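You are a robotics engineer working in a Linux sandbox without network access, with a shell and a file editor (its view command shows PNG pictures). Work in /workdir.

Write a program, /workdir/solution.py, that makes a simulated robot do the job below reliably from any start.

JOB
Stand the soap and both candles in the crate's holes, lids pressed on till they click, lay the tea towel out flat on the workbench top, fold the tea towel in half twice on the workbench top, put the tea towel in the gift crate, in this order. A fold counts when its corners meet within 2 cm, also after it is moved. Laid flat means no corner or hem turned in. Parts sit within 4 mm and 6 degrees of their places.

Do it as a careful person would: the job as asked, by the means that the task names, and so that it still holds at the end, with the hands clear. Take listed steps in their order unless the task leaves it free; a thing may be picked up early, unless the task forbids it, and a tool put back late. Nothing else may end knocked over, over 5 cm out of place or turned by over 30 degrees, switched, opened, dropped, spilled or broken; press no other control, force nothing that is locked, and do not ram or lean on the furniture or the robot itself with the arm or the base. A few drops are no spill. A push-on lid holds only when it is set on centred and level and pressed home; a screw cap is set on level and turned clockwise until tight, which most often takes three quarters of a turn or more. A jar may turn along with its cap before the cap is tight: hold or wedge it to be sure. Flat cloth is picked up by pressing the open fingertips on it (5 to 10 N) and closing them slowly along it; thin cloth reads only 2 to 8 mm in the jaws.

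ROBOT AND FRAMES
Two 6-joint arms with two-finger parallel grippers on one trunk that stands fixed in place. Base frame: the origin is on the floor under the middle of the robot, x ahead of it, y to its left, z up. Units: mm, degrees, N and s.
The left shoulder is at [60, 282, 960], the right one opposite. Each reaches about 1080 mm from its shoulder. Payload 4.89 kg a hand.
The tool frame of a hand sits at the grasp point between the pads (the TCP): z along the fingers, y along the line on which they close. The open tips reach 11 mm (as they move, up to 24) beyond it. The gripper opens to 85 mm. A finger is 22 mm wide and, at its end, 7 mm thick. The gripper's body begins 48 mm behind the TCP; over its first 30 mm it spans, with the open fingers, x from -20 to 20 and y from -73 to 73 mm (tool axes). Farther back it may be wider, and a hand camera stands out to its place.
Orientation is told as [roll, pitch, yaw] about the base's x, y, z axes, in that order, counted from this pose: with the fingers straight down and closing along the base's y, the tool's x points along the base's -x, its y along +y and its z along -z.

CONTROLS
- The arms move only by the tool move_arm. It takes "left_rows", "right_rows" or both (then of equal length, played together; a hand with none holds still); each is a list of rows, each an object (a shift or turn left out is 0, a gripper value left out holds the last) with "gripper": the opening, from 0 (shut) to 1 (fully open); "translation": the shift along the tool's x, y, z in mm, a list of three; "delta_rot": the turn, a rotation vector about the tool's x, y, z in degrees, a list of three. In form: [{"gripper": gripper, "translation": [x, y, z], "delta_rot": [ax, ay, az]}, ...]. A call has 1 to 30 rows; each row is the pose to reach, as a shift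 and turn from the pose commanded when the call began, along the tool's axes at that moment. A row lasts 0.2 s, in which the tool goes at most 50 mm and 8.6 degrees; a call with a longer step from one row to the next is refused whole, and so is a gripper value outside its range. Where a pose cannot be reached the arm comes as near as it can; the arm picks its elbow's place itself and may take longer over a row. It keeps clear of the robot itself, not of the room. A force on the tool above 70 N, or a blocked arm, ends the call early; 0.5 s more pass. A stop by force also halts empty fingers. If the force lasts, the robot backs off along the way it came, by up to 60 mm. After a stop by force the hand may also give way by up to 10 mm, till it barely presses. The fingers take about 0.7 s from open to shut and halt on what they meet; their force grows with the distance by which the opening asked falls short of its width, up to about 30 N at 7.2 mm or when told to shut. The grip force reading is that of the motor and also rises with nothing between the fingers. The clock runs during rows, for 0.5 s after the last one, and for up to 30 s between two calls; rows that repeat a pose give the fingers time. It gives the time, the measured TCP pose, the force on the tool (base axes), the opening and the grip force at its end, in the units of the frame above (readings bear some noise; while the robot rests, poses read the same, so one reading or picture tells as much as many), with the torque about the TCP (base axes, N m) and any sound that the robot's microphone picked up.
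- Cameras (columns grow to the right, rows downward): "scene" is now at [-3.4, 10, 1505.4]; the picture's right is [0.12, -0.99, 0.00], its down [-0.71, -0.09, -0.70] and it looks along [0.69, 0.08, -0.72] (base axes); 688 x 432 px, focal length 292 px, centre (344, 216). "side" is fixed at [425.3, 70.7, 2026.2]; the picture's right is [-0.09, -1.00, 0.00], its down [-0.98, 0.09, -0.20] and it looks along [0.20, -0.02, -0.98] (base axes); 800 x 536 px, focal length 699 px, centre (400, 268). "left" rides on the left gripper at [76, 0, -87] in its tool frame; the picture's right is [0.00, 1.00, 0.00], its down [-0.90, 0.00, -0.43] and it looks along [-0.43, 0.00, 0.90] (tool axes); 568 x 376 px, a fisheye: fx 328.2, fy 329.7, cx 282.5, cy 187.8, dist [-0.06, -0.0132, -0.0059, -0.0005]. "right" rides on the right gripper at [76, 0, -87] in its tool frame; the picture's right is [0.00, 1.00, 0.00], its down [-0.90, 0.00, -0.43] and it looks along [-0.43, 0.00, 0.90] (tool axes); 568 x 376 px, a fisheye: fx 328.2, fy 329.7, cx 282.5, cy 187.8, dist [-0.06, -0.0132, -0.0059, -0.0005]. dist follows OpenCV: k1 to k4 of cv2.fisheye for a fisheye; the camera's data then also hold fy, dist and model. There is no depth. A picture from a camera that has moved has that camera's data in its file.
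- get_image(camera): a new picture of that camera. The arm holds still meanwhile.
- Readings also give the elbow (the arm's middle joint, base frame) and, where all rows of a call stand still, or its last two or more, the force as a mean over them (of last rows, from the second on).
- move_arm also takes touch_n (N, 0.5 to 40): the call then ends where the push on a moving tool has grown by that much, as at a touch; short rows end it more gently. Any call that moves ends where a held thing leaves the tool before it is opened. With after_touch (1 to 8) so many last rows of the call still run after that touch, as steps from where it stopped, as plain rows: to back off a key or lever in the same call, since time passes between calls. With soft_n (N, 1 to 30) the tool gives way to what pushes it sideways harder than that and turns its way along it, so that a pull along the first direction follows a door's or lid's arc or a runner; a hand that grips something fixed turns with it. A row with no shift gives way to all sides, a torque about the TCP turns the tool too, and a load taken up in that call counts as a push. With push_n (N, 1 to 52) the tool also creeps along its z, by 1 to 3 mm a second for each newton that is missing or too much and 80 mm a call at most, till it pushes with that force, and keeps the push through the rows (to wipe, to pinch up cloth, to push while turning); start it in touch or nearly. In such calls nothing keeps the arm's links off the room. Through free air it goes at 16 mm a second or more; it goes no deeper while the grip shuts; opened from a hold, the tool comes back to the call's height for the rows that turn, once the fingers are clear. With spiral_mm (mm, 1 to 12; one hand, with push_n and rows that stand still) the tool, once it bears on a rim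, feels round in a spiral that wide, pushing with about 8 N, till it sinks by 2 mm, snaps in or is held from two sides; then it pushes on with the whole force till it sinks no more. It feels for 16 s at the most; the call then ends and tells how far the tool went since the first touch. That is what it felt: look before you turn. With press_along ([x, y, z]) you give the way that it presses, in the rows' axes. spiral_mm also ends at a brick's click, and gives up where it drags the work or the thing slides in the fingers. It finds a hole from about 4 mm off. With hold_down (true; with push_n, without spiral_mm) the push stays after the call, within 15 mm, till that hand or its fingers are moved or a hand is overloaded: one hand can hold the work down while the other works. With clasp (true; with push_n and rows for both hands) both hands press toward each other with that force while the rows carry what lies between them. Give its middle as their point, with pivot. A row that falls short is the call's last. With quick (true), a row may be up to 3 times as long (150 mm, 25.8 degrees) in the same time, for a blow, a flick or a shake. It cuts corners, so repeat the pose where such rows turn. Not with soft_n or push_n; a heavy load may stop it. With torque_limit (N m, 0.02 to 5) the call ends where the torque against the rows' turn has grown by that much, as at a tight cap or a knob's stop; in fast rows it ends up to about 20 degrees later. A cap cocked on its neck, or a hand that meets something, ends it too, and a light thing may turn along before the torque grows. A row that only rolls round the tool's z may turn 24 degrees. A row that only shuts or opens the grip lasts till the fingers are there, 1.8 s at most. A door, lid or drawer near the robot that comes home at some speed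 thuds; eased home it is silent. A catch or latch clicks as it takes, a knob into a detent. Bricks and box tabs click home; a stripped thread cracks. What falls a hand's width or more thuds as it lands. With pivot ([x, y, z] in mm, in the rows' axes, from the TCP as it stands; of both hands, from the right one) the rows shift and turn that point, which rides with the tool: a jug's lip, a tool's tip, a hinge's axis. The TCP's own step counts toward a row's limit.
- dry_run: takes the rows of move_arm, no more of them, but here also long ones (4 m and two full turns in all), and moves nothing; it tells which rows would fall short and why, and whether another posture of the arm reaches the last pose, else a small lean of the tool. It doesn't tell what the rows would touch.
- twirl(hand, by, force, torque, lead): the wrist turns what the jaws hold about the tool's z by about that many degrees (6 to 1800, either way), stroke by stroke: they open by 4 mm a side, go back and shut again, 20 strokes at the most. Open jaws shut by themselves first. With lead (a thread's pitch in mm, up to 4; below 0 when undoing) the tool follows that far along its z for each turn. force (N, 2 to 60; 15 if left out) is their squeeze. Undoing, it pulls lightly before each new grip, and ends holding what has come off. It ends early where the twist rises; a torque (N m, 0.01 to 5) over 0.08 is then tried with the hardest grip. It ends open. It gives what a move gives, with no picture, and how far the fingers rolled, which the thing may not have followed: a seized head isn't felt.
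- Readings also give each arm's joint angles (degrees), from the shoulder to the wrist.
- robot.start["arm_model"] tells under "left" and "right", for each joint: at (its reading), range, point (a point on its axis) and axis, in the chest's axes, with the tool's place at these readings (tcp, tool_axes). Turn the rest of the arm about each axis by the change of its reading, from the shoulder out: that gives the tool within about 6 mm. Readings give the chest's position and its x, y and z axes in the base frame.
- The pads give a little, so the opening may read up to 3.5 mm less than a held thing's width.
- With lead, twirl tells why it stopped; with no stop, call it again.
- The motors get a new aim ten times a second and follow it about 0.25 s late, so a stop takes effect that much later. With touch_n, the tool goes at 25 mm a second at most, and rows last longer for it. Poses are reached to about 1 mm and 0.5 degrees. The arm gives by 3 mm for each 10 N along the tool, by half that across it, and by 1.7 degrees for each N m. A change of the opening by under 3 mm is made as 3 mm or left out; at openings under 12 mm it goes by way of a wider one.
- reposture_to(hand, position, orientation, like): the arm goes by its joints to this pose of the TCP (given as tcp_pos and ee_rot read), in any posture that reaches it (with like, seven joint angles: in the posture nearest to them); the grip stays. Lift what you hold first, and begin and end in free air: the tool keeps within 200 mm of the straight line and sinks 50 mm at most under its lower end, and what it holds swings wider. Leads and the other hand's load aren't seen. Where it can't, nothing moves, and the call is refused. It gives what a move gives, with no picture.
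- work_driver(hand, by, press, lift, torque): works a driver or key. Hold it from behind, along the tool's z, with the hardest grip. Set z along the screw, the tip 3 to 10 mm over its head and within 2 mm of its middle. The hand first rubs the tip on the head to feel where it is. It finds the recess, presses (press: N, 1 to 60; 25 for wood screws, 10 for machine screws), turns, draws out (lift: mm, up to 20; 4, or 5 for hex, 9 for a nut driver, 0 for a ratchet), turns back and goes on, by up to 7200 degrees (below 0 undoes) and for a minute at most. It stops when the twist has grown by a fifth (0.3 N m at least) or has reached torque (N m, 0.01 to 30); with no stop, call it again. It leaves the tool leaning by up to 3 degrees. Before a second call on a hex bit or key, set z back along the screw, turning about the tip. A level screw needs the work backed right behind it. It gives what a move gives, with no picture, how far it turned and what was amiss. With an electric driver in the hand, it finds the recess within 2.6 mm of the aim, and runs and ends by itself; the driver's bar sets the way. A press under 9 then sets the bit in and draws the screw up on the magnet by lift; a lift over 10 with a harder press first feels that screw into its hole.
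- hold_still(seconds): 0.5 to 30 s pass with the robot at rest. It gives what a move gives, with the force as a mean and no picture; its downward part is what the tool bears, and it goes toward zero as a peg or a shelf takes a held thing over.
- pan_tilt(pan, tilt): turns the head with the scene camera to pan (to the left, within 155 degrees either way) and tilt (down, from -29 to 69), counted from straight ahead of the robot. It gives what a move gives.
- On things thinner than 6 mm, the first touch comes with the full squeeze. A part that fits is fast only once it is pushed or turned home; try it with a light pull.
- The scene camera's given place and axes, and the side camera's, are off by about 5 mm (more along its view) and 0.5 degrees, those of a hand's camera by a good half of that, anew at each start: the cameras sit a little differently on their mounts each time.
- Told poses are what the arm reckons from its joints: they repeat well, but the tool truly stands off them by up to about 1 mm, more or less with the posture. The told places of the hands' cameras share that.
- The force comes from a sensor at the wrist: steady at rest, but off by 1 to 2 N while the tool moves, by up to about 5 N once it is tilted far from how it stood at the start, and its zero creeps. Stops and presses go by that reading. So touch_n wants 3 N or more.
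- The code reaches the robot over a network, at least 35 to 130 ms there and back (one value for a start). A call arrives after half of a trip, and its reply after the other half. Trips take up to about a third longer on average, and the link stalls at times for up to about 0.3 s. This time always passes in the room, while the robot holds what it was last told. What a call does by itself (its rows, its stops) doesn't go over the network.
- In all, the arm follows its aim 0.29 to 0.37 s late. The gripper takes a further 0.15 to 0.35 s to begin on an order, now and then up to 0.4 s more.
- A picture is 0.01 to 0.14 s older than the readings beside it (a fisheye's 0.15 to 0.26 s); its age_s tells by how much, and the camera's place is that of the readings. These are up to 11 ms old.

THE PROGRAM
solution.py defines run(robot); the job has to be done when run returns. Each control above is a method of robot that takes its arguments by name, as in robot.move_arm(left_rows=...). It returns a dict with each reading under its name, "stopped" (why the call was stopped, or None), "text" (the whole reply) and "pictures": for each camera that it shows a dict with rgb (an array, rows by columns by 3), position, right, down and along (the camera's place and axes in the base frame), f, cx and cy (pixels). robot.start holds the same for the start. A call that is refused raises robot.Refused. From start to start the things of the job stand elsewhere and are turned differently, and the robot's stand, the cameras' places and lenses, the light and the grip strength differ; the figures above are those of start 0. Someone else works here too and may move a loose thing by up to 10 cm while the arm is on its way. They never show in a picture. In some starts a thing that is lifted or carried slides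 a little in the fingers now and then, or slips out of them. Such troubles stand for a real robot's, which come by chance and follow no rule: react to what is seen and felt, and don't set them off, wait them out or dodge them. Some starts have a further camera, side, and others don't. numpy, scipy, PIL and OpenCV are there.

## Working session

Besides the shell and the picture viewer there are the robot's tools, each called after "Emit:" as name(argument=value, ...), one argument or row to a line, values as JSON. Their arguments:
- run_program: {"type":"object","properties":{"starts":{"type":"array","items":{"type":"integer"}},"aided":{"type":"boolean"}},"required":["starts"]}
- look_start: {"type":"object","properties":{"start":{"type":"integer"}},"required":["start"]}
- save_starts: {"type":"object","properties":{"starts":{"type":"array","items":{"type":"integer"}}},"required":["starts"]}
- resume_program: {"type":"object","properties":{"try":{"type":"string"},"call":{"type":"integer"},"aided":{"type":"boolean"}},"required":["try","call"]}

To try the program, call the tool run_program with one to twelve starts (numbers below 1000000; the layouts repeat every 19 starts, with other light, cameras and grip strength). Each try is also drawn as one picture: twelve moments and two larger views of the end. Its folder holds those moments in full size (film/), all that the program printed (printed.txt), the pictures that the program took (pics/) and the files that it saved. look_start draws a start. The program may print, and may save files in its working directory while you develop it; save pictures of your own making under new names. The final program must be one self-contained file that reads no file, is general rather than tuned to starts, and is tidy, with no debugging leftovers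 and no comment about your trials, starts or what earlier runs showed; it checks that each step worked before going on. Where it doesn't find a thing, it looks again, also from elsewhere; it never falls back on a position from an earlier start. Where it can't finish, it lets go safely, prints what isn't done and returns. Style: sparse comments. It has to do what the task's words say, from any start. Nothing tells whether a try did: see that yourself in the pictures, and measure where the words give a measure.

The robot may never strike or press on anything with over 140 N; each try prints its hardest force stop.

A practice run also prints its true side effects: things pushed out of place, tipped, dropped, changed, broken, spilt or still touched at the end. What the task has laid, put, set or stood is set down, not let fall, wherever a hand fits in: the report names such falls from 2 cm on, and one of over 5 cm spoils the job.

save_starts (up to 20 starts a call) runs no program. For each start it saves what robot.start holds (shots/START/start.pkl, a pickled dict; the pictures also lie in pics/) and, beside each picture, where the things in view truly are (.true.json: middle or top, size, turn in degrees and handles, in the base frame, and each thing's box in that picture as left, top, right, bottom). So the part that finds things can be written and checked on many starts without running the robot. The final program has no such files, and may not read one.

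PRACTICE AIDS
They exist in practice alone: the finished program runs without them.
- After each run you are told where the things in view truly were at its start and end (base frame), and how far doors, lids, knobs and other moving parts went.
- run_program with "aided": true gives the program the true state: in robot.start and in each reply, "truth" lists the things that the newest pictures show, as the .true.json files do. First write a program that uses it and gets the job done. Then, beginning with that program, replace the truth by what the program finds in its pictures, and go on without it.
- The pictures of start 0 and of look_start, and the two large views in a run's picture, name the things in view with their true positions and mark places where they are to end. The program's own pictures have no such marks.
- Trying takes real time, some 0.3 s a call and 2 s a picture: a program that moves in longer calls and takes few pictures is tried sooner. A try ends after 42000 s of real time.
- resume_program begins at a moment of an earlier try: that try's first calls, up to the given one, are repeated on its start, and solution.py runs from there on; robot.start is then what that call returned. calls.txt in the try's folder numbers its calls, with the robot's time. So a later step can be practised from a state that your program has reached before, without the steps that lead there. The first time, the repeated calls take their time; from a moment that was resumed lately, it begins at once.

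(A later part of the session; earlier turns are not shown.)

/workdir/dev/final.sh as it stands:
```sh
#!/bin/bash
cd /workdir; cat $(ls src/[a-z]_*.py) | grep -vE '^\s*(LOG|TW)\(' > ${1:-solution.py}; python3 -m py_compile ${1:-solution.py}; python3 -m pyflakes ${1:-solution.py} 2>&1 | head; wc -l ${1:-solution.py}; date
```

Emit:
run_program(
  starts=[95,96,97,98,99,100,101,102,110,111,112,113],
  aided=true,
)

```text
start 95: the program ran to its end; ended at 1345 s after 536 calls; force stops 0; side effects: none; picture: runs/070_start95/film.png
truly, at the start (base frame, mm): green potted candle middle [751.0, 101.0, 770.0], turned 78.0 degrees; green potted candle middle [788.0, 281.0, 770.0], turned 78.0 degrees; purple soap bar middle [796.0, 186.0, 770.0], turned 86.0 degrees; wooden candle lid middle [850.0, 103.0, 756.0], turned 78.0 degrees; wooden candle lid middle [879.0, 240.0, 756.0], turned 78.0 degrees; tea towel middle [767.0, -413.0, 762.0], its own corners [[737.0, -435.0, 741.0], [875.0, -393.0, 741.0], [761.0, -353.0, 772.0], [607.0, -426.0, 741.0]], 18% lying open; workbench top top [798.0, 60.0, 740.0], turned -90.0 degrees; gift crate top [815.0, 182.0, 746.0], turned 78.0 degrees; candle pyramid leaflet middle [1001.0, 280.0, 991.0], turned -90.0 degrees; gift crate middle [781.0, 189.0, 756.0], turned 78.0 degrees; ribbon rack leaflet middle [1001.0, -160.0, 991.0], turned -90.0 degrees; yellow baby t-shirt middle [828.0, 550.0, 763.0], its own corners (two of the hem, then the upper outer ends) [[884.0, 501.0, 775.0], [732.0, 500.0, 742.0], [814.0, 646.0, 741.0], [903.0, 518.0, 767.0]], the middle of its top edge [895.0, 505.0, 742.0], 25% lying open
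truly, at the end (base frame, mm): green potted candle middle [653.0, 112.0, 770.0], turned 88.0 degrees; green potted candle middle [688.0, 305.0, 770.0], turned 80.0 degrees; purple soap bar middle [670.0, 208.0, 770.0], turned 79.0 degrees; wooden candle lid middle [653.0, 112.0, 797.0], turned 82.0 degrees; wooden candle lid middle [688.0, 305.0, 797.0], turned 80.0 degrees; tea towel middle [658.0, -188.0, 733.0], its own corners [[810.0, -424.0, 741.0], [802.0, 28.0, 741.0], [546.0, 38.0, 668.0], [553.0, -416.0, 672.0]], 79% lying open; workbench top top [798.0, 60.0, 740.0], turned -90.0 degrees; gift crate top [813.0, 182.0, 746.0], turned 79.0 degrees; gift crate middle [779.0, 189.0, 756.0], turned 79.0 degrees
Not done: lay the towel out flat
Not done: fold the towel once
Not done: fold the towel again
Not done: put the towel in the crate

start 96: the program ran to its end; ended at 832 s after 357 calls; force stops 0; side effects: none; picture: runs/070_start96/film.png
truly, at the start (base frame, mm): green potted candle middle [827.0, 402.0, 770.0], turned -171.0 degrees; green potted candle middle [645.0, 372.0, 770.0], turned -171.0 degrees; purple soap bar middle [732.0, 413.0, 770.0], turned -163.0 degrees; wooden candle lid middle [789.0, 494.0, 756.0], turned -171.0 degrees; wooden candle lid middle [651.0, 471.0, 756.0], turned -171.0 degrees; tea towel middle [760.0, -271.0, 762.0], its own corners [[745.0, -306.0, 741.0], [870.0, -232.0, 741.0], [740.0, -204.0, 763.0], [595.0, -306.0, 741.0]], 19% lying open; workbench top top [748.0, 210.0, 740.0], turned -90.0 degrees; gift crate top [728.0, 433.0, 746.0], turned -171.0 degrees; gift crate middle [734.0, 399.0, 756.0], turned -171.0 degrees; ribbon rack leaflet middle [951.0, -10.0, 991.0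], turned -90.0 degrees; yellow baby t-shirt middle [778.0, 700.0, 763.0], its own corners (two of the hem, then the upper outer ends) [[834.0, 651.0, 775.0], [682.0, 650.0, 742.0], [764.0, 796.0, 741.0], [853.0, 668.0, 767.0]], the middle of its top edge [845.0, 655.0, 742.0], 25% lying open; candle pyramid leaflet middle [951.0, 430.0, 991.0], turned -90.0 degrees
truly, at the end (base frame, mm): green potted candle middle [843.0, 303.0, 770.0], turned -173.0 degrees; green potted candle middle [651.0, 276.0, 770.0], turned -172.0 degrees; purple soap bar middle [747.0, 289.0, 770.0], turned -172.0 degrees; wooden candle lid middle [843.0, 303.0, 797.0], turned -172.0 degrees; wooden candle lid middle [651.0, 276.0, 797.0], turned -172.0 degrees; tea towel middle [725.0, 437.0, 749.0], its own corners [[826.0, 524.0, 752.0], [827.0, 528.0, 750.0], [828.0, 525.0, 749.0], [828.0, 521.0, 747.0]], 26% lying open; workbench top top [748.0, 210.0, 740.0], turned -90.0 degrees; gift crate top [727.0, 434.0, 746.0], turned -172.0 degrees; paint bottle middle [572.0, -536.0, 739.0], turned -163.0 degrees; gift crate middle [731.0, 399.0, 756.0], turned -172.0 degrees

start 97: the program ran to its end; ended at 1255 s after 553 calls; force stops 0; side effects: none; picture: runs/070_start97/film.png
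truly, at the start (base frame, mm): green potted candle middle [537.0, 231.0, 770.0], turned -14.0 degrees; green potted candle middle [715.0, 188.0, 770.0], turned -14.0 degrees; purple soap bar middle [620.0, 183.0, 770.0], turned -6.0 degrees; wooden candle lid middle [535.0, 132.0, 756.0], turned -14.0 degrees; wooden candle lid middle [671.0, 99.0, 756.0], turned -14.0 degrees; tea towel middle [647.0, -420.0, 765.0], its own corners [[623.0, -433.0, 741.0], [760.0, -403.0, 741.0], [636.0, -349.0, 777.0], [479.0, -421.0, 741.0]], 18% lying open; workbench top top [648.0, 10.0, 740.0], turned -90.0 degrees; gift crate top [615.0, 164.0, 746.0], turned -14.0 degrees; candle pyramid leaflet middle [851.0, 230.0, 991.0], turned -90.0 degrees; gift crate middle [623.0, 198.0, 756.0], turned -14.0 degrees; ribbon rack leaflet middle [851.0, -210.0, 991.0], turned -90.0 degrees
truly, at the end (base frame, mm): green potted candle middle [554.0, 327.0, 770.0], turned -13.0 degrees; green potted candle middle [744.0, 282.0, 770.0], turned -14.0 degrees; purple soap bar middle [649.0, 305.0, 770.0], turned -14.0 degrees; wooden candle lid middle [554.0, 327.0, 798.0], turned -13.0 degrees; wooden candle lid middle [744.0, 282.0, 797.0], turned -13.0 degrees; tea towel middle [638.0, -251.0, 746.0], its own corners [[481.0, -378.0, 743.0], [477.0, -144.0, 749.0], [750.0, -20.0, 741.0], [752.0, -470.0, 741.0]], 66% lying open; workbench top top [648.0, 10.0, 740.0], turned -90.0 degrees; gift crate top [614.0, 163.0, 746.0], turned -14.0 degrees; gift crate middle [623.0, 197.0, 756.0], turned -14.0 degrees
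Not done: fold the towel once
Not done: fold the towel again
Not done: put the towel in the crate

start 98: the program ran to its end; ended at 731 s after 322 calls; force stops 0; side effects: none; picture: runs/070_start98/film.png
truly, at the start (base frame, mm): green potted candle middle [681.0, 288.0, 770.0], turned -99.0 degrees; green potted candle middle [653.0, 106.0, 770.0], turned -99.0 degrees; purple soap bar middle [640.0, 201.0, 770.0], turned -91.0 degrees; wooden candle lid middle [582.0, 281.0, 756.0], turned -99.0 degrees; wooden candle lid middle [561.0, 142.0, 756.0], turned -99.0 degrees; tea towel middle [733.0, -318.0, 764.0], its own corners [[703.0, -338.0, 741.0], [844.0, -315.0, 741.0], [755.0, -257.0, 764.0], [578.0, -306.0, 741.0]], 18% lying open; workbench top top [698.0, 110.0, 740.0], turned -90.0 degrees; gift crate top [620.0, 204.0, 746.0], turned -99.0 degrees; candle pyramid leaflet middle [901.0, 330.0, 991.0], turned -90.0 degrees; gift crate middle [655.0, 199.0, 756.0], turned -99.0 degrees; yellow baby t-shirt middle [728.0, 600.0, 763.0], its own corners (two of the hem, then the upper outer ends) [[784.0, 551.0, 775.0], [632.0, 550.0, 742.0], [714.0, 696.0, 741.0], [803.0, 568.0, 767.0]], the middle of its top edge [795.0, 555.0, 742.0], 25% lying open; ribbon rack leaflet middle [901.0, -110.0, 991.0], turned -90.0 degrees
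truly, at the end (base frame, mm): green potted candle middle [781.0, 281.0, 770.0], turned -97.0 degrees; green potted candle middle [757.0, 88.0, 770.0], turned -97.0 degrees; purple soap bar middle [769.0, 184.0, 770.0], turned -97.0 degrees; wooden candle lid middle [781.0, 281.0, 797.0], turned -97.0 degrees; wooden candle lid middle [757.0, 88.0, 797.0], turned -97.0 degrees; tea towel middle [625.0, 203.0, 749.0], its own corners [[556.0, 318.0, 747.0], [565.0, 321.0, 747.0], [565.0, 320.0, 753.0], [554.0, 325.0, 749.0]], 27% lying open; workbench top top [698.0, 110.0, 740.0], turned -90.0 degrees; gift crate top [624.0, 203.0, 746.0], turned -97.0 degrees

start 99: the program ran to its end; ended at 1463 s after 608 calls; force stops 0; side effects: none; picture: runs/070_start99/film.png
truly, at the start (base frame, mm): green potted candle middle [699.0, 239.0, 770.0], turned 86.0 degrees; green potted candle middle [710.0, 422.0, 770.0], turned 86.0 degrees; purple soap bar middle [731.0, 329.0, 770.0], turned 94.0 degrees; wooden candle lid middle [797.0, 255.0, 756.0], turned 86.0 degrees; wooden candle lid middle [805.0, 394.0, 756.0], turned 86.0 degrees; tea towel middle [789.0, -335.0, 765.0], its own corners [[757.0, -355.0, 741.0], [900.0, -317.0, 741.0], [785.0, -273.0, 769.0], [633.0, -347.0, 741.0]], 18% lying open; workbench top top [748.0, 110.0, 740.0], turned -90.0 degrees; gift crate top [751.0, 328.0, 746.0], turned 86.0 degrees; candle pyramid leaflet middle [951.0, 330.0, 991.0], turned -90.0 degrees; gift crate middle [716.0, 330.0, 756.0], turned 86.0 degrees; yellow baby t-shirt middle [778.0, 600.0, 763.0], its own corners (two of the hem, then the upper outer ends) [[834.0, 551.0, 775.0], [682.0, 550.0, 742.0], [764.0, 696.0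, 741.0], [853.0, 568.0, 767.0]], the middle of its top edge [845.0, 555.0, 742.0], 25% lying open; ribbon rack leaflet middle [951.0, -110.0, 991.0], turned -90.0 degrees
truly, at the end (base frame, mm): green potted candle middle [601.0, 239.0, 770.0], turned 86.0 degrees; green potted candle middle [612.0, 433.0, 770.0], turned 86.0 degrees; purple soap bar middle [606.0, 337.0, 770.0], turned 86.0 degrees; wooden candle lid middle [601.0, 239.0, 797.0], turned 86.0 degrees; wooden candle lid middle [612.0, 433.0, 797.0], turned 86.0 degrees; tea towel middle [713.0, -262.0, 756.0], its own corners [[764.0, -306.0, 768.0], [708.0, -287.0, 743.0], [681.0, -146.0, 741.0], [740.0, -324.0, 741.0]], 16% lying open; workbench top top [748.0, 110.0, 740.0], turned -90.0 degrees; gift crate top [751.0, 327.0, 746.0], turned 87.0 degrees; gift crate middle [717.0, 330.0, 756.0], turned 87.0 degrees
Not done: lay the towel out flat
Not done: fold the towel once
Not done: fold the towel again
Not done: put the towel in the crate

start 100: the program ran to its end; ended at 1216 s after 509 calls; force stops 0; side effects: none; picture: runs/070_start100/film.png
truly, at the start (base frame, mm): green potted candle middle [796.0, 195.0, 770.0], turned -173.0 degrees; green potted candle middle [613.0, 172.0, 770.0], turned -173.0 degrees; purple soap bar middle [701.0, 211.0, 770.0], turned -165.0 degrees; wooden candle lid middle [762.0, 289.0, 756.0], turned -173.0 degrees; wooden candle lid middle [623.0, 271.0, 756.0], turned -173.0 degrees; tea towel middle [722.0, -316.0, 763.0], its own corners [[709.0, -343.0, 741.0], [834.0, -271.0, 741.0], [691.0, -258.0, 777.0], [585.0, -374.0, 741.0]], 18% lying open; workbench top top [748.0, 110.0, 740.0], turned -90.0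 degrees; gift crate top [699.0, 230.0, 746.0], turned -173.0 degrees; candle pyramid leaflet middle [951.0, 330.0, 991.0], turned -90.0 degrees; ribbon rack leaflet middle [951.0, -110.0, 991.0], turned -90.0 degrees; gift crate middle [703.0, 196.0, 756.0], turned -173.0 degrees
truly, at the end (base frame, mm): green potted candle middle [814.0, 101.0, 770.0], turned -173.0 degrees; green potted candle middle [620.0, 76.0, 770.0], turned -172.0 degrees; purple soap bar middle [717.0, 89.0, 770.0], turned -173.0 degrees; wooden candle lid middle [814.0, 101.0, 797.0], turned -172.0 degrees; wooden candle lid middle [620.0, 76.0, 797.0], turned -173.0 degrees; tea towel middle [698.0, 242.0, 750.0], its own corners [[797.0, 331.0, 747.0], [796.0, 332.0, 751.0], [794.0, 335.0, 752.0], [796.0, 330.0, 753.0]], 26% lying open; workbench top top [748.0, 110.0, 740.0], turned -90.0 degrees; gift crate top [699.0, 233.0, 746.0], turned -173.0 degrees

start 101: the program ran to its end; ended at 1583 s after 624 calls; force stops 0; side effects: none; picture: runs/070_start101/film.png
truly, at the start (base frame, mm): green potted candle middle [622.0, 235.0, 770.0], turned 91.0 degrees; green potted candle middle [619.0, 419.0, 770.0], turned 91.0 degrees; purple soap bar middle [647.0, 327.0, 770.0], turned 99.0 degrees; wooden candle lid middle [718.0, 258.0, 756.0], turned 91.0 degrees; wooden candle lid middle [716.0, 398.0, 756.0], turned 91.0 degrees; tea towel middle [619.0, -313.0, 764.0], its own corners [[618.0, -351.0, 741.0], [710.0, -240.0, 741.0], [589.0, -252.0, 757.0], [481.0, -411.0, 741.0]], 19% lying open; workbench top top [648.0, 160.0, 740.0], turned -90.0 degrees; gift crate top [667.0, 327.0, 746.0], turned 91.0 degrees; gift crate middle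 [632.0, 327.0, 756.0], turned 91.0 degrees; ribbon rack leaflet middle [851.0, -60.0, 991.0], turned -90.0 degrees; candle pyramid leaflet middle [851.0, 380.0, 991.0], turned -90.0 degrees
truly, at the end (base frame, mm): green potted candle middle [524.0, 227.0, 770.0], turned 90.0 degrees; green potted candle middle [523.0, 421.0, 770.0], turned 91.0 degrees; purple soap bar middle [523.0, 325.0, 770.0], turned 90.0 degrees; wooden candle lid middle [524.0, 227.0, 797.0], turned 90.0 degrees; wooden candle lid middle [523.0, 421.0, 797.0], turned 91.0 degrees; tea towel middle [518.0, -76.0, 751.0], its own corners [[527.0, 150.0, 743.0], [662.0, -240.0, 756.0], [479.0, -313.0, 741.0], [484.0, 114.0, 741.0]], 39% lying open; workbench top top [648.0, 160.0, 740.0], turned -90.0 degrees; gift crate top [668.0, 326.0, 746.0], turned 90.0 degrees; gift crate middle [633.0, 326.0, 756.0], turned 90.0 degrees
Not done: lay the towel out flat
Not done: fold the towel once
Not done: fold the towel again
Not done: put the towel in the crate

start 102: the program ran to its end; ended at 1308 s after 512 calls; force stops 0; side effects: none; picture: runs/070_start102/film.png
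truly, at the start (base frame, mm): green potted candle middle [622.0, 48.0, 770.0], turned 88.0 degrees; green potted candle middle [628.0, 232.0, 770.0], turned 88.0 degrees; purple soap bar middle [652.0, 139.0, 770.0], turned 96.0 degrees; wooden candle lid middle [719.0, 67.0, 756.0], turned 88.0 degrees; wooden candle lid middle [725.0, 207.0, 756.0], turned 88.0 degrees; tea towel middle [622.0, -367.0, 764.0], its own corners [[595.0, -389.0, 741.0], [739.0, -345.0, 741.0], [620.0, -302.0, 776.0], [466.0, -385.0, 741.0]], 18% lying open; workbench top top [648.0, 60.0, 740.0], turned -90.0 degrees; gift crate top [672.0, 138.0, 746.0], turned 88.0 degrees; gift crate middle [637.0, 140.0, 756.0], turned 88.0 degrees; candle pyramid leaflet middle [851.0, 280.0, 991.0], turned -90.0 degrees; ribbon rack leaflet middle [851.0, -160.0, 991.0], turned -90.0 degrees
truly, at the end (base frame, mm): green potted candle middle [524.0, 44.0, 770.0], turned 89.0 degrees; green potted candle middle [528.0, 238.0, 770.0], turned 89.0 degrees; purple soap bar middle [526.0, 141.0, 770.0], turned 89.0 degrees; wooden candle lid middle [524.0, 44.0, 797.0], turned 89.0 degrees; wooden candle lid middle [528.0, 238.0, 797.0], turned 89.0 degrees; tea towel middle [495.0, -193.0, 731.0], its own corners [[387.0, -420.0, 659.0], [398.0, 42.0, 672.0], [641.0, -15.0, 744.0], [637.0, -420.0, 753.0]], 67% lying open; workbench top top [648.0, 60.0, 740.0], turned -90.0 degrees; gift crate top [671.0, 139.0, 746.0], turned 89.0 degrees
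Not done: lay the towel out flat
Not done: fold the towel once
Not done: fold the towel again
Not done: put the towel in the crate

start 110: the program ran to its end; ended at 710 s after 318 calls; force stops 0; side effects: none; picture: runs/070_start110/film.png
truly, at the start (base frame, mm): green potted candle middle [782.0, 249.0, 770.0], turned 171.0 degrees; green potted candle middle [600.0, 278.0, 770.0], turned 171.0 degrees; purple soap bar middle [695.0, 290.0, 770.0], turned 179.0 degrees; wooden candle lid middle [775.0, 348.0, 756.0], turned 171.0 degrees; wooden candle lid middle [637.0, 370.0, 756.0], turned 171.0 degrees; tea towel middle [668.0, -328.0, 765.0], its own corners [[655.0, -356.0, 741.0], [743.0, -239.0, 741.0], [620.0, -288.0, 781.0], [552.0, -434.0, 741.0]], 19% lying open; workbench top top [698.0, 110.0, 740.0], turned -90.0 degrees; gift crate top [698.0, 310.0, 746.0], turned 171.0 degrees; gift crate middle [693.0, 275.0, 756.0], turned 171.0 degrees; candle pyramid leaflet middle [901.0, 330.0, 991.0], turned -90.0 degrees
truly, at the end (base frame, mm): green potted candle middle [768.0, 147.0, 770.0], turned 170.0 degrees; green potted candle middle [576.0, 180.0, 770.0], turned 170.0 degrees; purple soap bar middle [672.0, 163.0, 770.0], turned 170.0 degrees; wooden candle lid middle [768.0, 147.0, 797.0], turned 170.0 degrees; wooden candle lid middle [576.0, 180.0, 797.0], turned 170.0 degrees; tea towel middle [697.0, 311.0, 750.0], its own corners [[819.0, 372.0, 748.0], [821.0, 359.0, 752.0], [822.0, 359.0, 747.0], [822.0, 363.0, 749.0]], 27% lying open; workbench top top [698.0, 110.0, 740.0], turned -90.0 degrees; gift crate top [696.0, 307.0, 746.0], turned 170.0 degrees

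start 111: the program ran to its end; ended at 1232 s after 507 calls; force stops 0; side effects: none; picture: runs/070_start111/film.png
truly, at the start (base frame, mm): green potted candle middle [767.0, 412.0, 770.0], turned -90.0 degrees; green potted candle middle [767.0, 228.0, 770.0], turned -90.0 degrees; purple soap bar middle [740.0, 320.0, 770.0], turned -82.0 degrees; wooden candle lid middle [670.0, 390.0, 756.0], turned -90.0 degrees; wooden candle lid middle [670.0, 250.0, 756.0], turned -90.0 degrees; tea towel middle [819.0, -371.0, 763.0], its own corners [[801.0, -395.0, 741.0], [916.0, -301.0, 741.0], [780.0, -312.0, 772.0], [704.0, -458.0, 741.0]], 18% lying open; workbench top top [798.0, 110.0, 740.0], turned -90.0 degrees; gift crate top [720.0, 320.0, 746.0], turned -90.0 degrees; gift crate middle [755.0, 320.0, 756.0], turned -90.0 degrees
truly, at the end (base frame, mm): green potted candle middle [865.0, 417.0, 770.0], turned -90.0 degrees; green potted candle middle [866.0, 222.0, 770.0], turned -90.0 degrees; purple soap bar middle [866.0, 319.0, 770.0], turned -90.0 degrees; wooden candle lid middle [865.0, 417.0, 797.0], turned -90.0 degrees; wooden candle lid middle [866.0, 222.0, 797.0], turned -95.0 degrees; tea towel middle [661.0, -115.0, 746.0], its own corners [[639.0, -380.0, 748.0], [606.0, 43.0, 741.0], [712.0, 146.0, 741.0], [800.0, -312.0, 741.0]], 52% lying open; workbench top top [798.0, 110.0, 740.0], turned -90.0 degrees; gift crate top [720.0, 319.0, 746.0], turned -90.0 degrees; gift crate middle [755.0, 319.0, 756.0], turned -90.0 degrees
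Not done: lay the towel out flat
Not done: fold the towel once
Not done: fold the towel again
Not done: put the towel in the crate

start 112: the program ran to its end; ended at 1385 s after 592 calls; force stops 0; side effects: none; picture: runs/070_start112/film.png
truly, at the start (base frame, mm): green potted candle middle [629.0, 197.0, 770.0], turned -48.0 degrees; green potted candle middle [753.0, 61.0, 770.0], turned -48.0 degrees; purple soap bar middle [671.0, 111.0, 770.0], turned -40.0 degrees; wooden candle lid middle [572.0, 116.0, 756.0], turned -48.0 degrees; wooden candle lid middle [666.0, 12.0, 756.0], turned -48.0 degrees; tea towel middle [715.0, -431.0, 765.0], its own corners [[698.0, -460.0, 741.0], [824.0, -386.0, 741.0], [679.0, -371.0, 772.0], [578.0, -486.0, 741.0]], 17% lying open; workbench top top [698.0, 60.0, 740.0], turned -90.0 degrees; gift crate top [656.0, 98.0, 746.0], turned -48.0 degrees; gift crate middle [682.0, 121.0, 756.0], turned -48.0 degrees; ribbon rack leaflet middle [901.0, -160.0, 991.0], turned -90.0 degrees; candle pyramid leaflet middle [901.0, 280.0, 991.0], turned -90.0 degrees
truly, at the end (base frame, mm): green potted candle middle [698.0, 270.0, 770.0], turned -47.0 degrees; green potted candle middle [830.0, 126.0, 770.0], turned -47.0 degrees; purple soap bar middle [764.0, 198.0, 770.0], turned -47.0 degrees; wooden candle lid middle [698.0, 270.0, 797.0], turned -46.0 degrees; wooden candle lid middle [830.0, 126.0, 797.0], turned -47.0 degrees; tea towel middle [703.0, -149.0, 749.0], its own corners [[778.0, -258.0, 752.0], [770.0, -243.0, 758.0], [776.0, -253.0, 741.0], [775.0, -255.0, 741.0]], 21% lying open; workbench top top [698.0, 60.0, 740.0], turned -90.0 degrees; gift crate top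 [657.0, 99.0, 746.0], turned -47.0 degrees
Not done: fold the towel again
Not done: put the towel in the crate

start 113: the program ran to its end; ended at 714 s after 323 calls; force stops 0; side effects: none; picture: runs/070_start113/film.png
truly, at the start (base frame, mm): green potted candle middle [490.0, 226.0, 770.0], turned 4.0 degrees; green potted candle middle [674.0, 239.0, 770.0], turned 4.0 degrees; purple soap bar middle [584.0, 206.0, 770.0], turned 12.0 degrees; wooden candle lid middle [519.0, 131.0, 756.0], turned 4.0 degrees; wooden candle lid middle [659.0, 141.0, 756.0], turned 4.0 degrees; tea towel middle [714.0, -427.0, 764.0], its own corners [[699.0, -454.0, 741.0], [810.0, -360.0, 741.0], [671.0, -374.0, 777.0], [566.0, -495.0, 741.0]], 19% lying open; workbench top top [648.0, 60.0, 740.0], turned -90.0 degrees; gift crate top [586.0, 186.0, 746.0], turned 4.0 degrees; candle pyramid leaflet middle [851.0, 280.0, 991.0], turned -90.0 degrees; ribbon rack leaflet middle [851.0, -160.0, 991.0], turned -90.0 degrees; gift crate middle [583.0, 221.0, 756.0], turned 4.0 degrees; yellow baby t-shirt middle [678.0, 550.0, 763.0], its own corners (two of the hem, then the upper outer ends) [[734.0, 501.0, 775.0], [582.0, 500.0, 742.0], [664.0, 646.0, 741.0], [753.0, 518.0, 767.0]], the middle of its top edge [745.0, 505.0, 742.0], 25% lying open
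truly, at the end (base frame, mm): green potted candle middle [480.0, 322.0, 770.0], turned 6.0 degrees; green potted candle middle [674.0, 336.0, 770.0], turned 4.0 degrees; purple soap bar middle [577.0, 329.0, 770.0], turned 4.0 degrees; wooden candle lid middle [480.0, 322.0, 797.0], turned 5.0 degrees; wooden candle lid middle [674.0, 336.0, 797.0], turned 5.0 degrees; tea towel middle [586.0, 180.0, 750.0], its own corners [[484.0, 93.0, 748.0], [480.0, 103.0, 755.0], [478.0, 102.0, 747.0], [475.0, 101.0, 749.0]], 26% lying open; workbench top top [648.0, 60.0, 740.0], turned -90.0 degrees; gift crate top [588.0, 184.0, 746.0], turned 4.0 degrees; gift crate middle [585.0, 219.0, 756.0], turned 4.0 degrees
```

```bash
cd /workdir; bash dev/final.sh; cat dev/story.py; python3 dev/story.py 070
```

```text
python3.13: No module named pyflakes
2465 solution.py
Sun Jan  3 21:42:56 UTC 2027
import sys,re,glob,ast,numpy as np
def cs(l): return np.array(ast.literal_eval(l[l.index('[['):l.index(']]')+2]),float)
for d in sorted(glob.glob('/workdir/runs/%s_start*'%sys.argv[1])):
    L=open(d+'/log.txt').read().splitlines(); out=[]; on=False; span=0; t=None
    for i,l in enumerate(L):
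        w=l.split(' ',3)+['']
        if w[2]=='STATE': on=True
        if not on: continue
        if ' TW hang' in l:
            c=cs(l); out.append('\n    %s %s H%.0f'%(w[0],w[1],np.linalg.norm(c-[175,330,570],axis=1).min()))
        if ' TW trail' in l: t=cs(l)
        if w[2]=='lowest':
            p=ast.literal_eval(l[l.index('['):l.index(']')+1]); e=np.linalg.norm(t[:,:2]-p,axis=1)[t[:,2]<25]
            out.append('%s%.0f'%('t' if 'True' in l else 'n',e.min() if len(e) else 999))
        if w[2]=='span' and (i+1==len(L) or L[i+1].split()[2]!='span'): out.append('S%.0f'%float(w[3].split()[0]))
        if w[2]=='apex': out.append('X')
        if ' TW before' in l:
            c=cs(l); z=np.sort(c[:,2]); out.append('L%s(%d,%d,%d,%d)'%(w[1],*z))
        if w[2]=='open':
            out.append('o'+w[3].replace(' ','').replace('.0',''))
        if w[2]=='frame':
            s=ast.literal_eval(re.findall(r'\[[^\]]*\]',l)[1]); v=[0,float(l.split("stray ")[1].split()[0]),np.max(ast.literal_eval(l.split("blunt ")[1].split(" hearts")[0]))]
            if s[1]>400 and s[0]>270: out.append('F%s:%.0f/%.0f,%.0f,%.0f'%(w[1],min(s[0],s[2]),min(s[1],s[3]),v[1],v[2]))
        if w[2]=='line': out.append('FOLD')
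        if w[2]=='TROUBLE': out.append('!'+w[3][:28].replace('the ','').replace(' ','_'))
    print(d[-2:],' '.join(out))
00 
    255 c122 H42 n88 t1 
    343 c154 H27 t4 S554 X S444 S444 Lc195(17,21,277,284) o310[21,27] Fc214:328/474,3,4 FOLD !towel_does_not_lie_as_it !towel_does_not_lie_as_it 
    618 c273 H32 t6 
    696 c299 H22 t1 S539 X S405 S406 Lc340(38,95,279,282) S468 S468 Lc372(15,16,279,299) o341[11,18] Fc391:328/475,3,5 FOLD FOLD FOLD
01 
    229 c117 H41 n13 
    301 c140 H12 n6 t94 
    397 c172 H109 t32 
    466 c195 H52 t1 
    533 c220 H100 n6 n14 n4 
    649 c258 H21 t2 S531 X S435 S434 Lc301(20,55,283,285) o323[-38,28] S474 S473 Lc351(7,16,275,288) o370[18,36] Fc379:328/478,4,7 FOLD !towel_does_not_lie_as_it !towel_does_not_lie_as_it 
    1083 c440 H29 t4 
    1156 c466 H29 n4 n8 n5 
    1278 c504 H34 t1 
    1346 c527 H100 n4 
    1411 c550 H16 t1 S528 X S434 S435 Lc599(31,202,252,283) o326[-38,31.2] !towel_could_not_be_laid_
02 
    268 c132 H33 t1 !towel_is_not_where_it_wa 
    354 c163 H116 t2 S448 S452 X S506 S508 X S482 S484 Lc228(58,166,197,274) o333[-38,-38] 
    594 c253 H23 t1 
    664 c278 H21 n14 n8 n22 !towel_slipped_out 
    807 c328 H120 n23 
    874 c351 H27 t1 
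    950 c376 H128 n38 n21 n26 
    1066 c413 H15 t5 S492 S494 X S446 S447 Lc456(25,135,278,300) o285[-38,13] S464 S464 Lc488(15,17,281,290) o301[26,31] !towel_could_not_be_laid_
10 !towel_slipped_out 
    261 c129 H25 t8 S565 X S440 S440 Lc173(19,20,279,280) o303[27,33] Fc192:328/475,3,4 FOLD FOLD FOLD
11 
    197 c105 H12 t1 
    263 c130 H27 t5 S529 X S445 S445 Lc173(15,22,276,277) o314[34,41] Fc201:329/476,5,4 FOLD !towel_does_not_lie_as_it !towel_does_not_lie_as_it 
    554 c262 H24 t42 
    627 c285 H46 t105 S495 S494 X S466 S466 Lc328(37,137,228,279) o341[-38,20] 
    799 c353 H54 n10 n10 t62 
    915 c390 H113 t18 
    983 c415 H72 t27 
    1050 c438 H46 n16 t96 S481 S488 X S469 S469 Lc490(27,123,186,291) o344[-38,25] !towel_could_not_be_laid_
12 
    239 c116 H33 t1 
    313 c141 H25 n90 n42 t3 S553 X S445 S445 Lc199(17,23,277,287) o282[30,39] Fc227:328/479,2,4 FOLD !towel_does_not_lie_as_it !towel_does_not_lie_as_it 
    643 c288 H29 t82 !towel_is_not_where_it_wa 
    720 c318 H45 t4 S531 X S454 S455 Lc362(33,198,272,275) o298[-38,-12.9] 
    910 c397 H49 n15 n13 n14 
    1024 c434 H18 n60 t1 S515 S512 X S430 S431 Lc485(21,26,273,278) o263[31,44] Fc513:328/474,3,4 FOLD FOLD !towel_does_not_lie_as_it !towel_does_not_lie_as_it
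13 
    259 c136 H35 t2 S531 X S446 S446 Lc177(12,19,285,291) o276[51,51] Fc205:330/477,3,3 FOLD FOLD FOLD
95 
    294 c139 H30 t0 
    362 c162 H38 t7 
    435 c187 H37 n45 n25 t43 
    549 c224 H45 n51 n62 n56 S454 S459 X S427 S427 Lc281(19,43,260,285) o265[8,21] Fc309:328/475,3,5 FOLD !towel_does_not_lie_as_it !towel_does_not_lie_as_it 
    901 c370 H28 n91 
    967 c393 H171 t3 
    1041 c418 H43 n180 
    1113 c441 H165 t2 
    1177 c466 H26 t44 S519 S517 X S450 S450 Lc512(17,23,276,278) o293[29,34] !towel_could_not_be_laid_
96 
    236 c115 H51 t4 
    304 c139 H19 n16 n5 t2 S561 X S455 S454 Lc197(13,20,277,286) o310[3,15.7] Fc225:326/477,3,5 FOLD FOLD FOLD
97 
    225 c114 H24 t37 S524 X S437 S437 Lc159(30,160,270,279) o241[-38,31] !towel_could_not_be_pinch 
    509 c234 H24 t1 S546 !towel_slipped_out X S426 S426 Lc275(19,78,277,287) o224[-24.3,12] S472 S473 Lc307(11,11,283,287) o287[-38,38] S465 S464 Lc339(8,12,282,290) o274[15,28] Fc367:327/479,3,4 FOLD !towel_does_not_lie_as_it !towel_does_not_lie_as_it 
    943 c418 H183 t1 
    1001 c442 H26 t1 S558 X S440 S442 Lc486(19,21,275,280) o248[36,43] Fc514:328/477,4,5 FOLD !stopped_in_row_6_(right_hand Fc534:272/384,117,47 !towel_does_not_lie_as_it
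98 
    232 c117 H34 n34 n37 n37 S520 S517 X S426 S426 Lc175(15,21,278,285) o278[30,37] Fc203:328/479,2,4 FOLD FOLD FOLD
99 
    202 c104 H34 t65 S468 S473 X S416 S416 Lc147(17,20,276,312) o274[22,37] Fc185:328/427,4,6 
    450 c205 H19 t1 S570 X S442 S442 Lc246(11,19,282,286) o309[50,51] Fc284:325/476,11,13 !towel_slipped_out 
    748 c331 H24 t31 S548 X S442 S442 Lc372(22,64,277,281) o309[25,38] Fc410:328/480,14,17 S458 S458 Fc452:293/480,7,8 !towel_slipped_out 
    1126 c489 H22 n37 n61 n35 
    1246 c527 H131 n1 n4 t1 
    1363 c567 H38 n4 t6 !towel_slipped_out !towel_could_not_be_laid_
```

```bash
cd /workdir; for s in 100 101 111 112 95 97; do echo "== $s"; awk '/ line /{n++} n==1' runs/070_start$s/log.txt | awk '/STATE/{exit} {print}' | cut -c1-230 | head -22; done
```

```text
== 100
494 c214 line 180 (0, 180) (-10, 10) (28, 35, (-10, 20))
505 c219 edges 791 1.0
515 c223 TW pinch [[340, 120, 1], [342, 554, 1], [16, 556, 1], [14, 124, 5]] 0.9 24.0
525 c226 slack 4.2 [[2.7, 2.3, -0.6], [-2.8, 0.6, -1.1]] [2.2, 1.5]
525 c227 TW hung [[348, 100, 33], [328, 122, 13], [16, 106, 26], [28, 88, 29]] 0.1 255.0
536 c230 TW down [[342, 220, 1], [330, 220, 1], [4, 230, 1], [14, 224, 6]] 0.5 30.0
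548 c236 TW survey [[342, 220, 1], [330, 220, 1], [4, 230, 1], [14, 224, 6]] 0.5 23.0
548 c236 draw back [[318.0, 421.7], [321.0, 425.7]] [[319.6, 240.1], [326.6, 236.1]]
558 c240 wiped [[0.1, -1.9, 2.7], [0.3, 0.2, 2.9]] [[-1.0, -2.0, 5.0], [-1.0, 2.0, 3.0]]
568 c245 TW survey [[348, 222, 1], [336, 224, 1], [8, 228, 1], [20, 220, 7]] 0.5 25.0
568 c245 frame [7.3, 216.4] [341.7, 239.0, 332.1, 231.9] skew 9.0 stray 9.8 blunt [11.6, 3.4, 14.2, 4.0] hearts [6.1, 8.1, inf, inf]
568 c245 TROUBLE the towel does not lie as it should
572 c249 TW survey [[348, 222, 1], [336, 224, 1], [8, 228, 1], [20, 220, 7]] 0.5 25.0
572 c249 frame [7.9, 216.3] [341.2, 239.0, 332.1, 231.8] skew 8.3 stray 9.9 blunt [11.8, 3.1, 14.1, 4.1] hearts [7.1, 8.1, inf, inf]
572 c249 TROUBLE the towel does not lie as it should
580 c255 TW packed [[348, 222, 1], [336, 224, 1], [8, 228, 1], [20, 220, 7]] 0.5 25.0
== 101
952 c379 line -1 (180, 0) (10, -10) (28, 35, (20, -10))
967 c384 edges 912 1.0
978 c388 TW pinch [[20, 560, 1], [18, 134, 1], [342, 124, 7], [344, 554, 1]] 0.9 18.0
988 c391 slack 4.1 [[-3.1, 0.2, 1.0], [3.0, -0.6, -0.8]] [2.0, 2.5]
988 c392 TW hung [[3, 160, 39], [30, 106, 34], [344, 156, 39], [322, 146, 21]] 0.1 254.0
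998 c395 TW down [[-3, 288, 3], [23, 264, 1], [344, 266, 8], [320, 256, 8]] 0.5 27.0
1012 c401 TW survey [[-7, 296, 3], [19, 270, 1], [340, 266, 8], [316, 258, 8]] 0.5 26.0
1012 c401 draw back [[321.9, 464.7], [321.9, 468.7]] [[315.4, 283.0], [323.0, 279.0]]
1022 c405 wiped [[-0.6, -1.4, 2.7], [-0.7, 1.3, 2.2]] [[0.0, -3.0, 4.0], [-1.0, 3.0, 4.0]]
1031 c410 TW survey [[-2, 292, 3], [24, 268, 1], [347, 266, 6], [321, 258, 7]] 0.5 28.0
1031 c410 draw back [[322.6, 467.5], [321.8, 471.5]] [[320.3, 285.2], [322.4, 281.2]]
1031 c410 frame [15.7, 261.6] [329.0, 240.8, 333.6, 235.8] skew 2.6 stray 8.0 blunt [10.2, 5.7, 10.2, 8.3] hearts [1.0, 4.5, inf, inf]
1031 c410 TROUBLE the towel does not lie as it should
1034 c414 TW survey [[-2, 292, 3], [24, 268, 1], [347, 266, 6], [321, 258, 7]] 0.5 28.0
1034 c414 draw back [[322.9, 467.3], [317.1, 471.3]] [[320.2, 284.5], [317.2, 280.5]]
1034 c414 frame [15.3, 261.2] [329.4, 240.2, 334.0, 235.4] skew 1.5 stray 7.6 blunt [9.9, 5.5, 10.3, 8.1] hearts [1.0, 5.4, inf, inf]
1034 c414 TROUBLE the towel does not lie as it should
1042 c420 TW packed [[-2, 292, 3], [24, 268, 1], [347, 266, 6], [321, 258, 7]] 0.5 28.0
== 111
434 c201 line 179 (0, 180) (-30, 20) (12, 35, (-30, 30))
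448 c206 edges 1021 1.0
455 c210 TW pinch [[14, 558, 1], [14, 130, 1], [342, 128, 11], [342, 562, 6]] 0.9 19.0
465 c213 slack 3.7 [[1.3, 1.2, -0.4], [-2.2, -1.6, -0.4]] [2.1, 2.1]
465 c214 TW hung [[6, 128, 51], [26, 138, 21], [346, 124, 34], [328, 142, 24]] 0.1 259.0
474 c217 TW down [[-14, 316, 3], [6, 266, 1], [334, 260, 9], [308, 258, 1]] 0.5 28.0
486 c223 TW survey [[-20, 332, 4], [-2, 278, 1], [326, 260, 10], [300, 260, 1]] 0.5 31.0
486 c223 draw back [[315.2, 473.4], [325.2, 477.4]] [[305.8, 277.8], [325.8, 273.8]]
496 c227 wiped [[0.8, -1.5, 3.3], [0.3, 0.6, 2.0]] [[-3.0, -2.0, 3.0], [-2.0, 2.0, 4.0]]
505 c232 TW survey [[-4, 316, 4], [18, 264, 1], [344, 262, 11], [318, 260, 1]] 0.5 29.0
505 c232 draw back [[325.2, 474.5], [325.2, 478.5]] [[322.8, 278.7], [323.4, 274.7]]
505 c232 frame [17.5, 260.3] [326.7, 238.1, 331.6, 243.6] skew 8.5 stray 9.3 blunt [2.1, 2.6, 3.0, 7.5] hearts [4.0, 4.1, inf, inf]
505 c232 TROUBLE the towel does not lie as it should
508 c236 TW survey [[-4, 316, 4], [18, 264, 1], [344, 262, 11], [318, 260, 1]] 0.5 29.0
508 c236 draw back [[324.9, 474.7], [320.9, 478.7]] [[323.6, 278.2], [319.6, 274.2]]
508 c236 frame [17.4, 260.1] [327.1, 237.7, 330.8, 243.9] skew 9.1 stray 9.1 blunt [2.8, 2.7, 2.6, 7.2] hearts [4.0, 4.1, inf, inf]
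508 c236 TROUBLE the towel does not lie as it should
515 c242 TW packed [[-4, 316, 4], [18, 264, 1], [344, 262, 11], [318, 260, 1]] 0.5 29.0
== 112
524 c227 line 179 (0, 180) (-10, 10) (28, 35, (-10, 20))
535 c232 edges 747 1.0
543 c236 TW pinch [[15, 546, 1], [12, 116, 1], [340, 110, 1], [339, 544, 8]] 0.9 18.0
553 c239 slack 5.0 [[3.1, -0.3, 0.2], [-2.3, -0.9, 0.2]] [2.8, 2.5]
553 c240 TW hung [[17, 136, 33], [30, 130, 22], [352, 136, 30], [335, 154, 25]] 0.1 258.0
564 c243 TW down [[0, 288, 3], [15, 260, 1], [342, 258, 1], [326, 258, 1]] 0.5 26.0
576 c249 TW survey [[-3, 294, 4], [11, 266, 1], [338, 258, 1], [322, 258, 1]] 0.5 29.0
576 c249 draw back [[323.0, 475.5], [325.0, 479.5]] [[315.9, 280.0], [325.2, 276.0]]
586 c253 wiped [[-0.5, -1.4, 2.1], [0.2, 0.8, 2.3]] [[0.0, -3.0, 4.0], [-1.0, 3.0, 4.0]]
594 c258 TW survey [[4, 288, 3], [19, 260, 1], [347, 258, 1], [330, 260, 1]] 0.5 30.0
594 c258 draw back [[322.9, 475.8], [325.9, 479.8]] [[324.6, 280.1], [326.2, 276.1]]
594 c258 frame [7.4, 256.6] [340.0, 244.4, 327.8, 233.6] skew 11.9 stray 11.5 blunt [12.8, 2.5, 1.4, 3.2] hearts [3.0, 5.1, inf, inf]
594 c258 TROUBLE the towel does not lie as it should
597 c262 TW survey [[4, 288, 3], [19, 260, 1], [347, 258, 1], [330, 260, 1]] 0.5 30.0
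597 c262 draw back [[323.2, 476.4], [320.4, 480.4]] [[324.3, 280.3], [320.3, 276.3]]
597 c262 frame [8.4, 256.4] [339.1, 244.1, 328.0, 233.7] skew 11.0 stray 10.2 blunt [11.5, 2.7, 1.1, 3.4] hearts [4.0, 4.0, inf, inf]
597 c262 TROUBLE the towel does not lie as it should
605 c268 TW packed [[4, 288, 3], [19, 260, 1], [347, 258, 1], [330, 260, 1]] 0.5 30.0
== 95
768 c309 line 179 (0, 180) (-20, 20) (36, 35, (-30, 20))
783 c314 edges 1156 1.0
791 c318 TW pinch [[19, 527, 1], [22, 99, 3], [349, 92, 1], [343, 528, 3]] 0.9 19.0
801 c321 slack 5.4 [[0.4, -1.1, 0.0], [-0.3, -5.2, 1.7]] [2.4, 2.4]
801 c322 TW hung [[13, 112, 36], [28, 81, 30], [340, 105, 28], [331, 110, 21]] 0.1 256.0
812 c325 TW down [[-4, 246, 3], [18, 218, 6], [342, 216, 1], [320, 216, 1]] 0.5 28.0
824 c331 TW survey [[-5, 247, 3], [17, 220, 6], [342, 217, 1], [320, 217, 1]] 0.5 28.0
824 c331 draw back [[318.4, 430.1], [325.4, 434.1]] [[317.3, 236.5], [326.3, 232.5]]
834 c335 wiped [[0.9, -1.9, 2.0], [-0.0, 1.1, 1.3]] [[-2.0, -4.0, 4.0], [-1.0, 1.0, 4.0]]
844 c340 TW survey [[2, 246, 3], [24, 219, 6], [350, 218, 1], [327, 218, 1]] 0.5 28.0
844 c340 draw back [[324.9, 431.6], [324.9, 435.6]] [[325.6, 237.5], [326.6, 233.5]]
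844 c340 frame [17.0, 216.9] [331.1, 240.9, 337.8, 240.1] skew 7.3 stray 9.0 blunt [5.6, 3.1, 1.4, 13.7] hearts [1.0, 3.0, inf, inf]
844 c340 TROUBLE the towel does not lie as it should
848 c344 TW survey [[2, 246, 3], [24, 219, 6], [350, 218, 1], [327, 218, 1]] 0.5 28.0
848 c344 draw back [[324.4, 431.3], [320.4, 435.3]] [[325.9, 237.2], [321.9, 233.2]]
848 c344 frame [17.4, 216.6] [330.8, 240.7, 337.9, 240.2] skew 8.1 stray 9.7 blunt [5.0, 2.9, 1.5, 14.2] hearts [1.4, 3.0, inf, inf]
848 c344 TROUBLE the towel does not lie as it should
856 c350 TW packed [[2, 246, 3], [24, 219, 6], [350, 218, 1], [327, 218, 1]] 0.5 28.0
== 97
832 c367 line 179 (0, 180) (-10, 10) (36, 35, (-10, 20))
844 c372 edges 908 1.0
851 c376 TW pinch [[17, 546, 1], [18, 112, 1], [345, 110, 2], [343, 544, 1]] 0.9 19.0
862 c379 slack 7.0 [[0.8, -0.9, -0.3], [1.0, -0.1, 2.1]] [2.0, 2.4]
862 c380 TW hung [[28, 210, 37], [35, 116, 31], [350, 140, 31], [339, 138, 23]] 0.1 255.0
872 c383 TW down [[6, 276, 4], [20, 260, 1], [347, 258, 2], [332, 256, 1]] 0.5 26.0
884 c389 TW survey [[6, 276, 4], [20, 260, 1], [347, 258, 2], [332, 256, 1]] 0.5 23.0
884 c389 draw back [[322.1, 469.5], [326.1, 473.5]] [[321.7, 276.9], [323.7, 272.9]]
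884 c389 frame [4.9, 254.0] [342.7, 241.3, 328.7, 236.9] skew 9.7 stray 13.1 blunt [15.3, 3.6, 2.1, 8.2] hearts [2.2, 6.0, inf, inf]
884 c389 TROUBLE the towel does not lie as it should
887 c393 TW survey [[6, 276, 4], [20, 260, 1], [347, 258, 2], [332, 256, 1]] 0.5 23.0
887 c393 draw back [[321.0, 469.3], [320.1, 473.3]] [[321.7, 277.9], [318.7, 273.9]]
887 c393 frame [4.4, 254.5] [342.6, 241.0, 327.8, 236.3] skew 10.4 stray 13.8 blunt [15.7, 3.5, 2.6, 8.0] hearts [3.0, 7.0, inf, inf]
887 c393 TROUBLE the towel does not lie as it should
894 c399 TW packed [[6, 276, 4], [20, 260, 1], [347, 258, 2], [332, 256, 1]] 0.5 23.0
```

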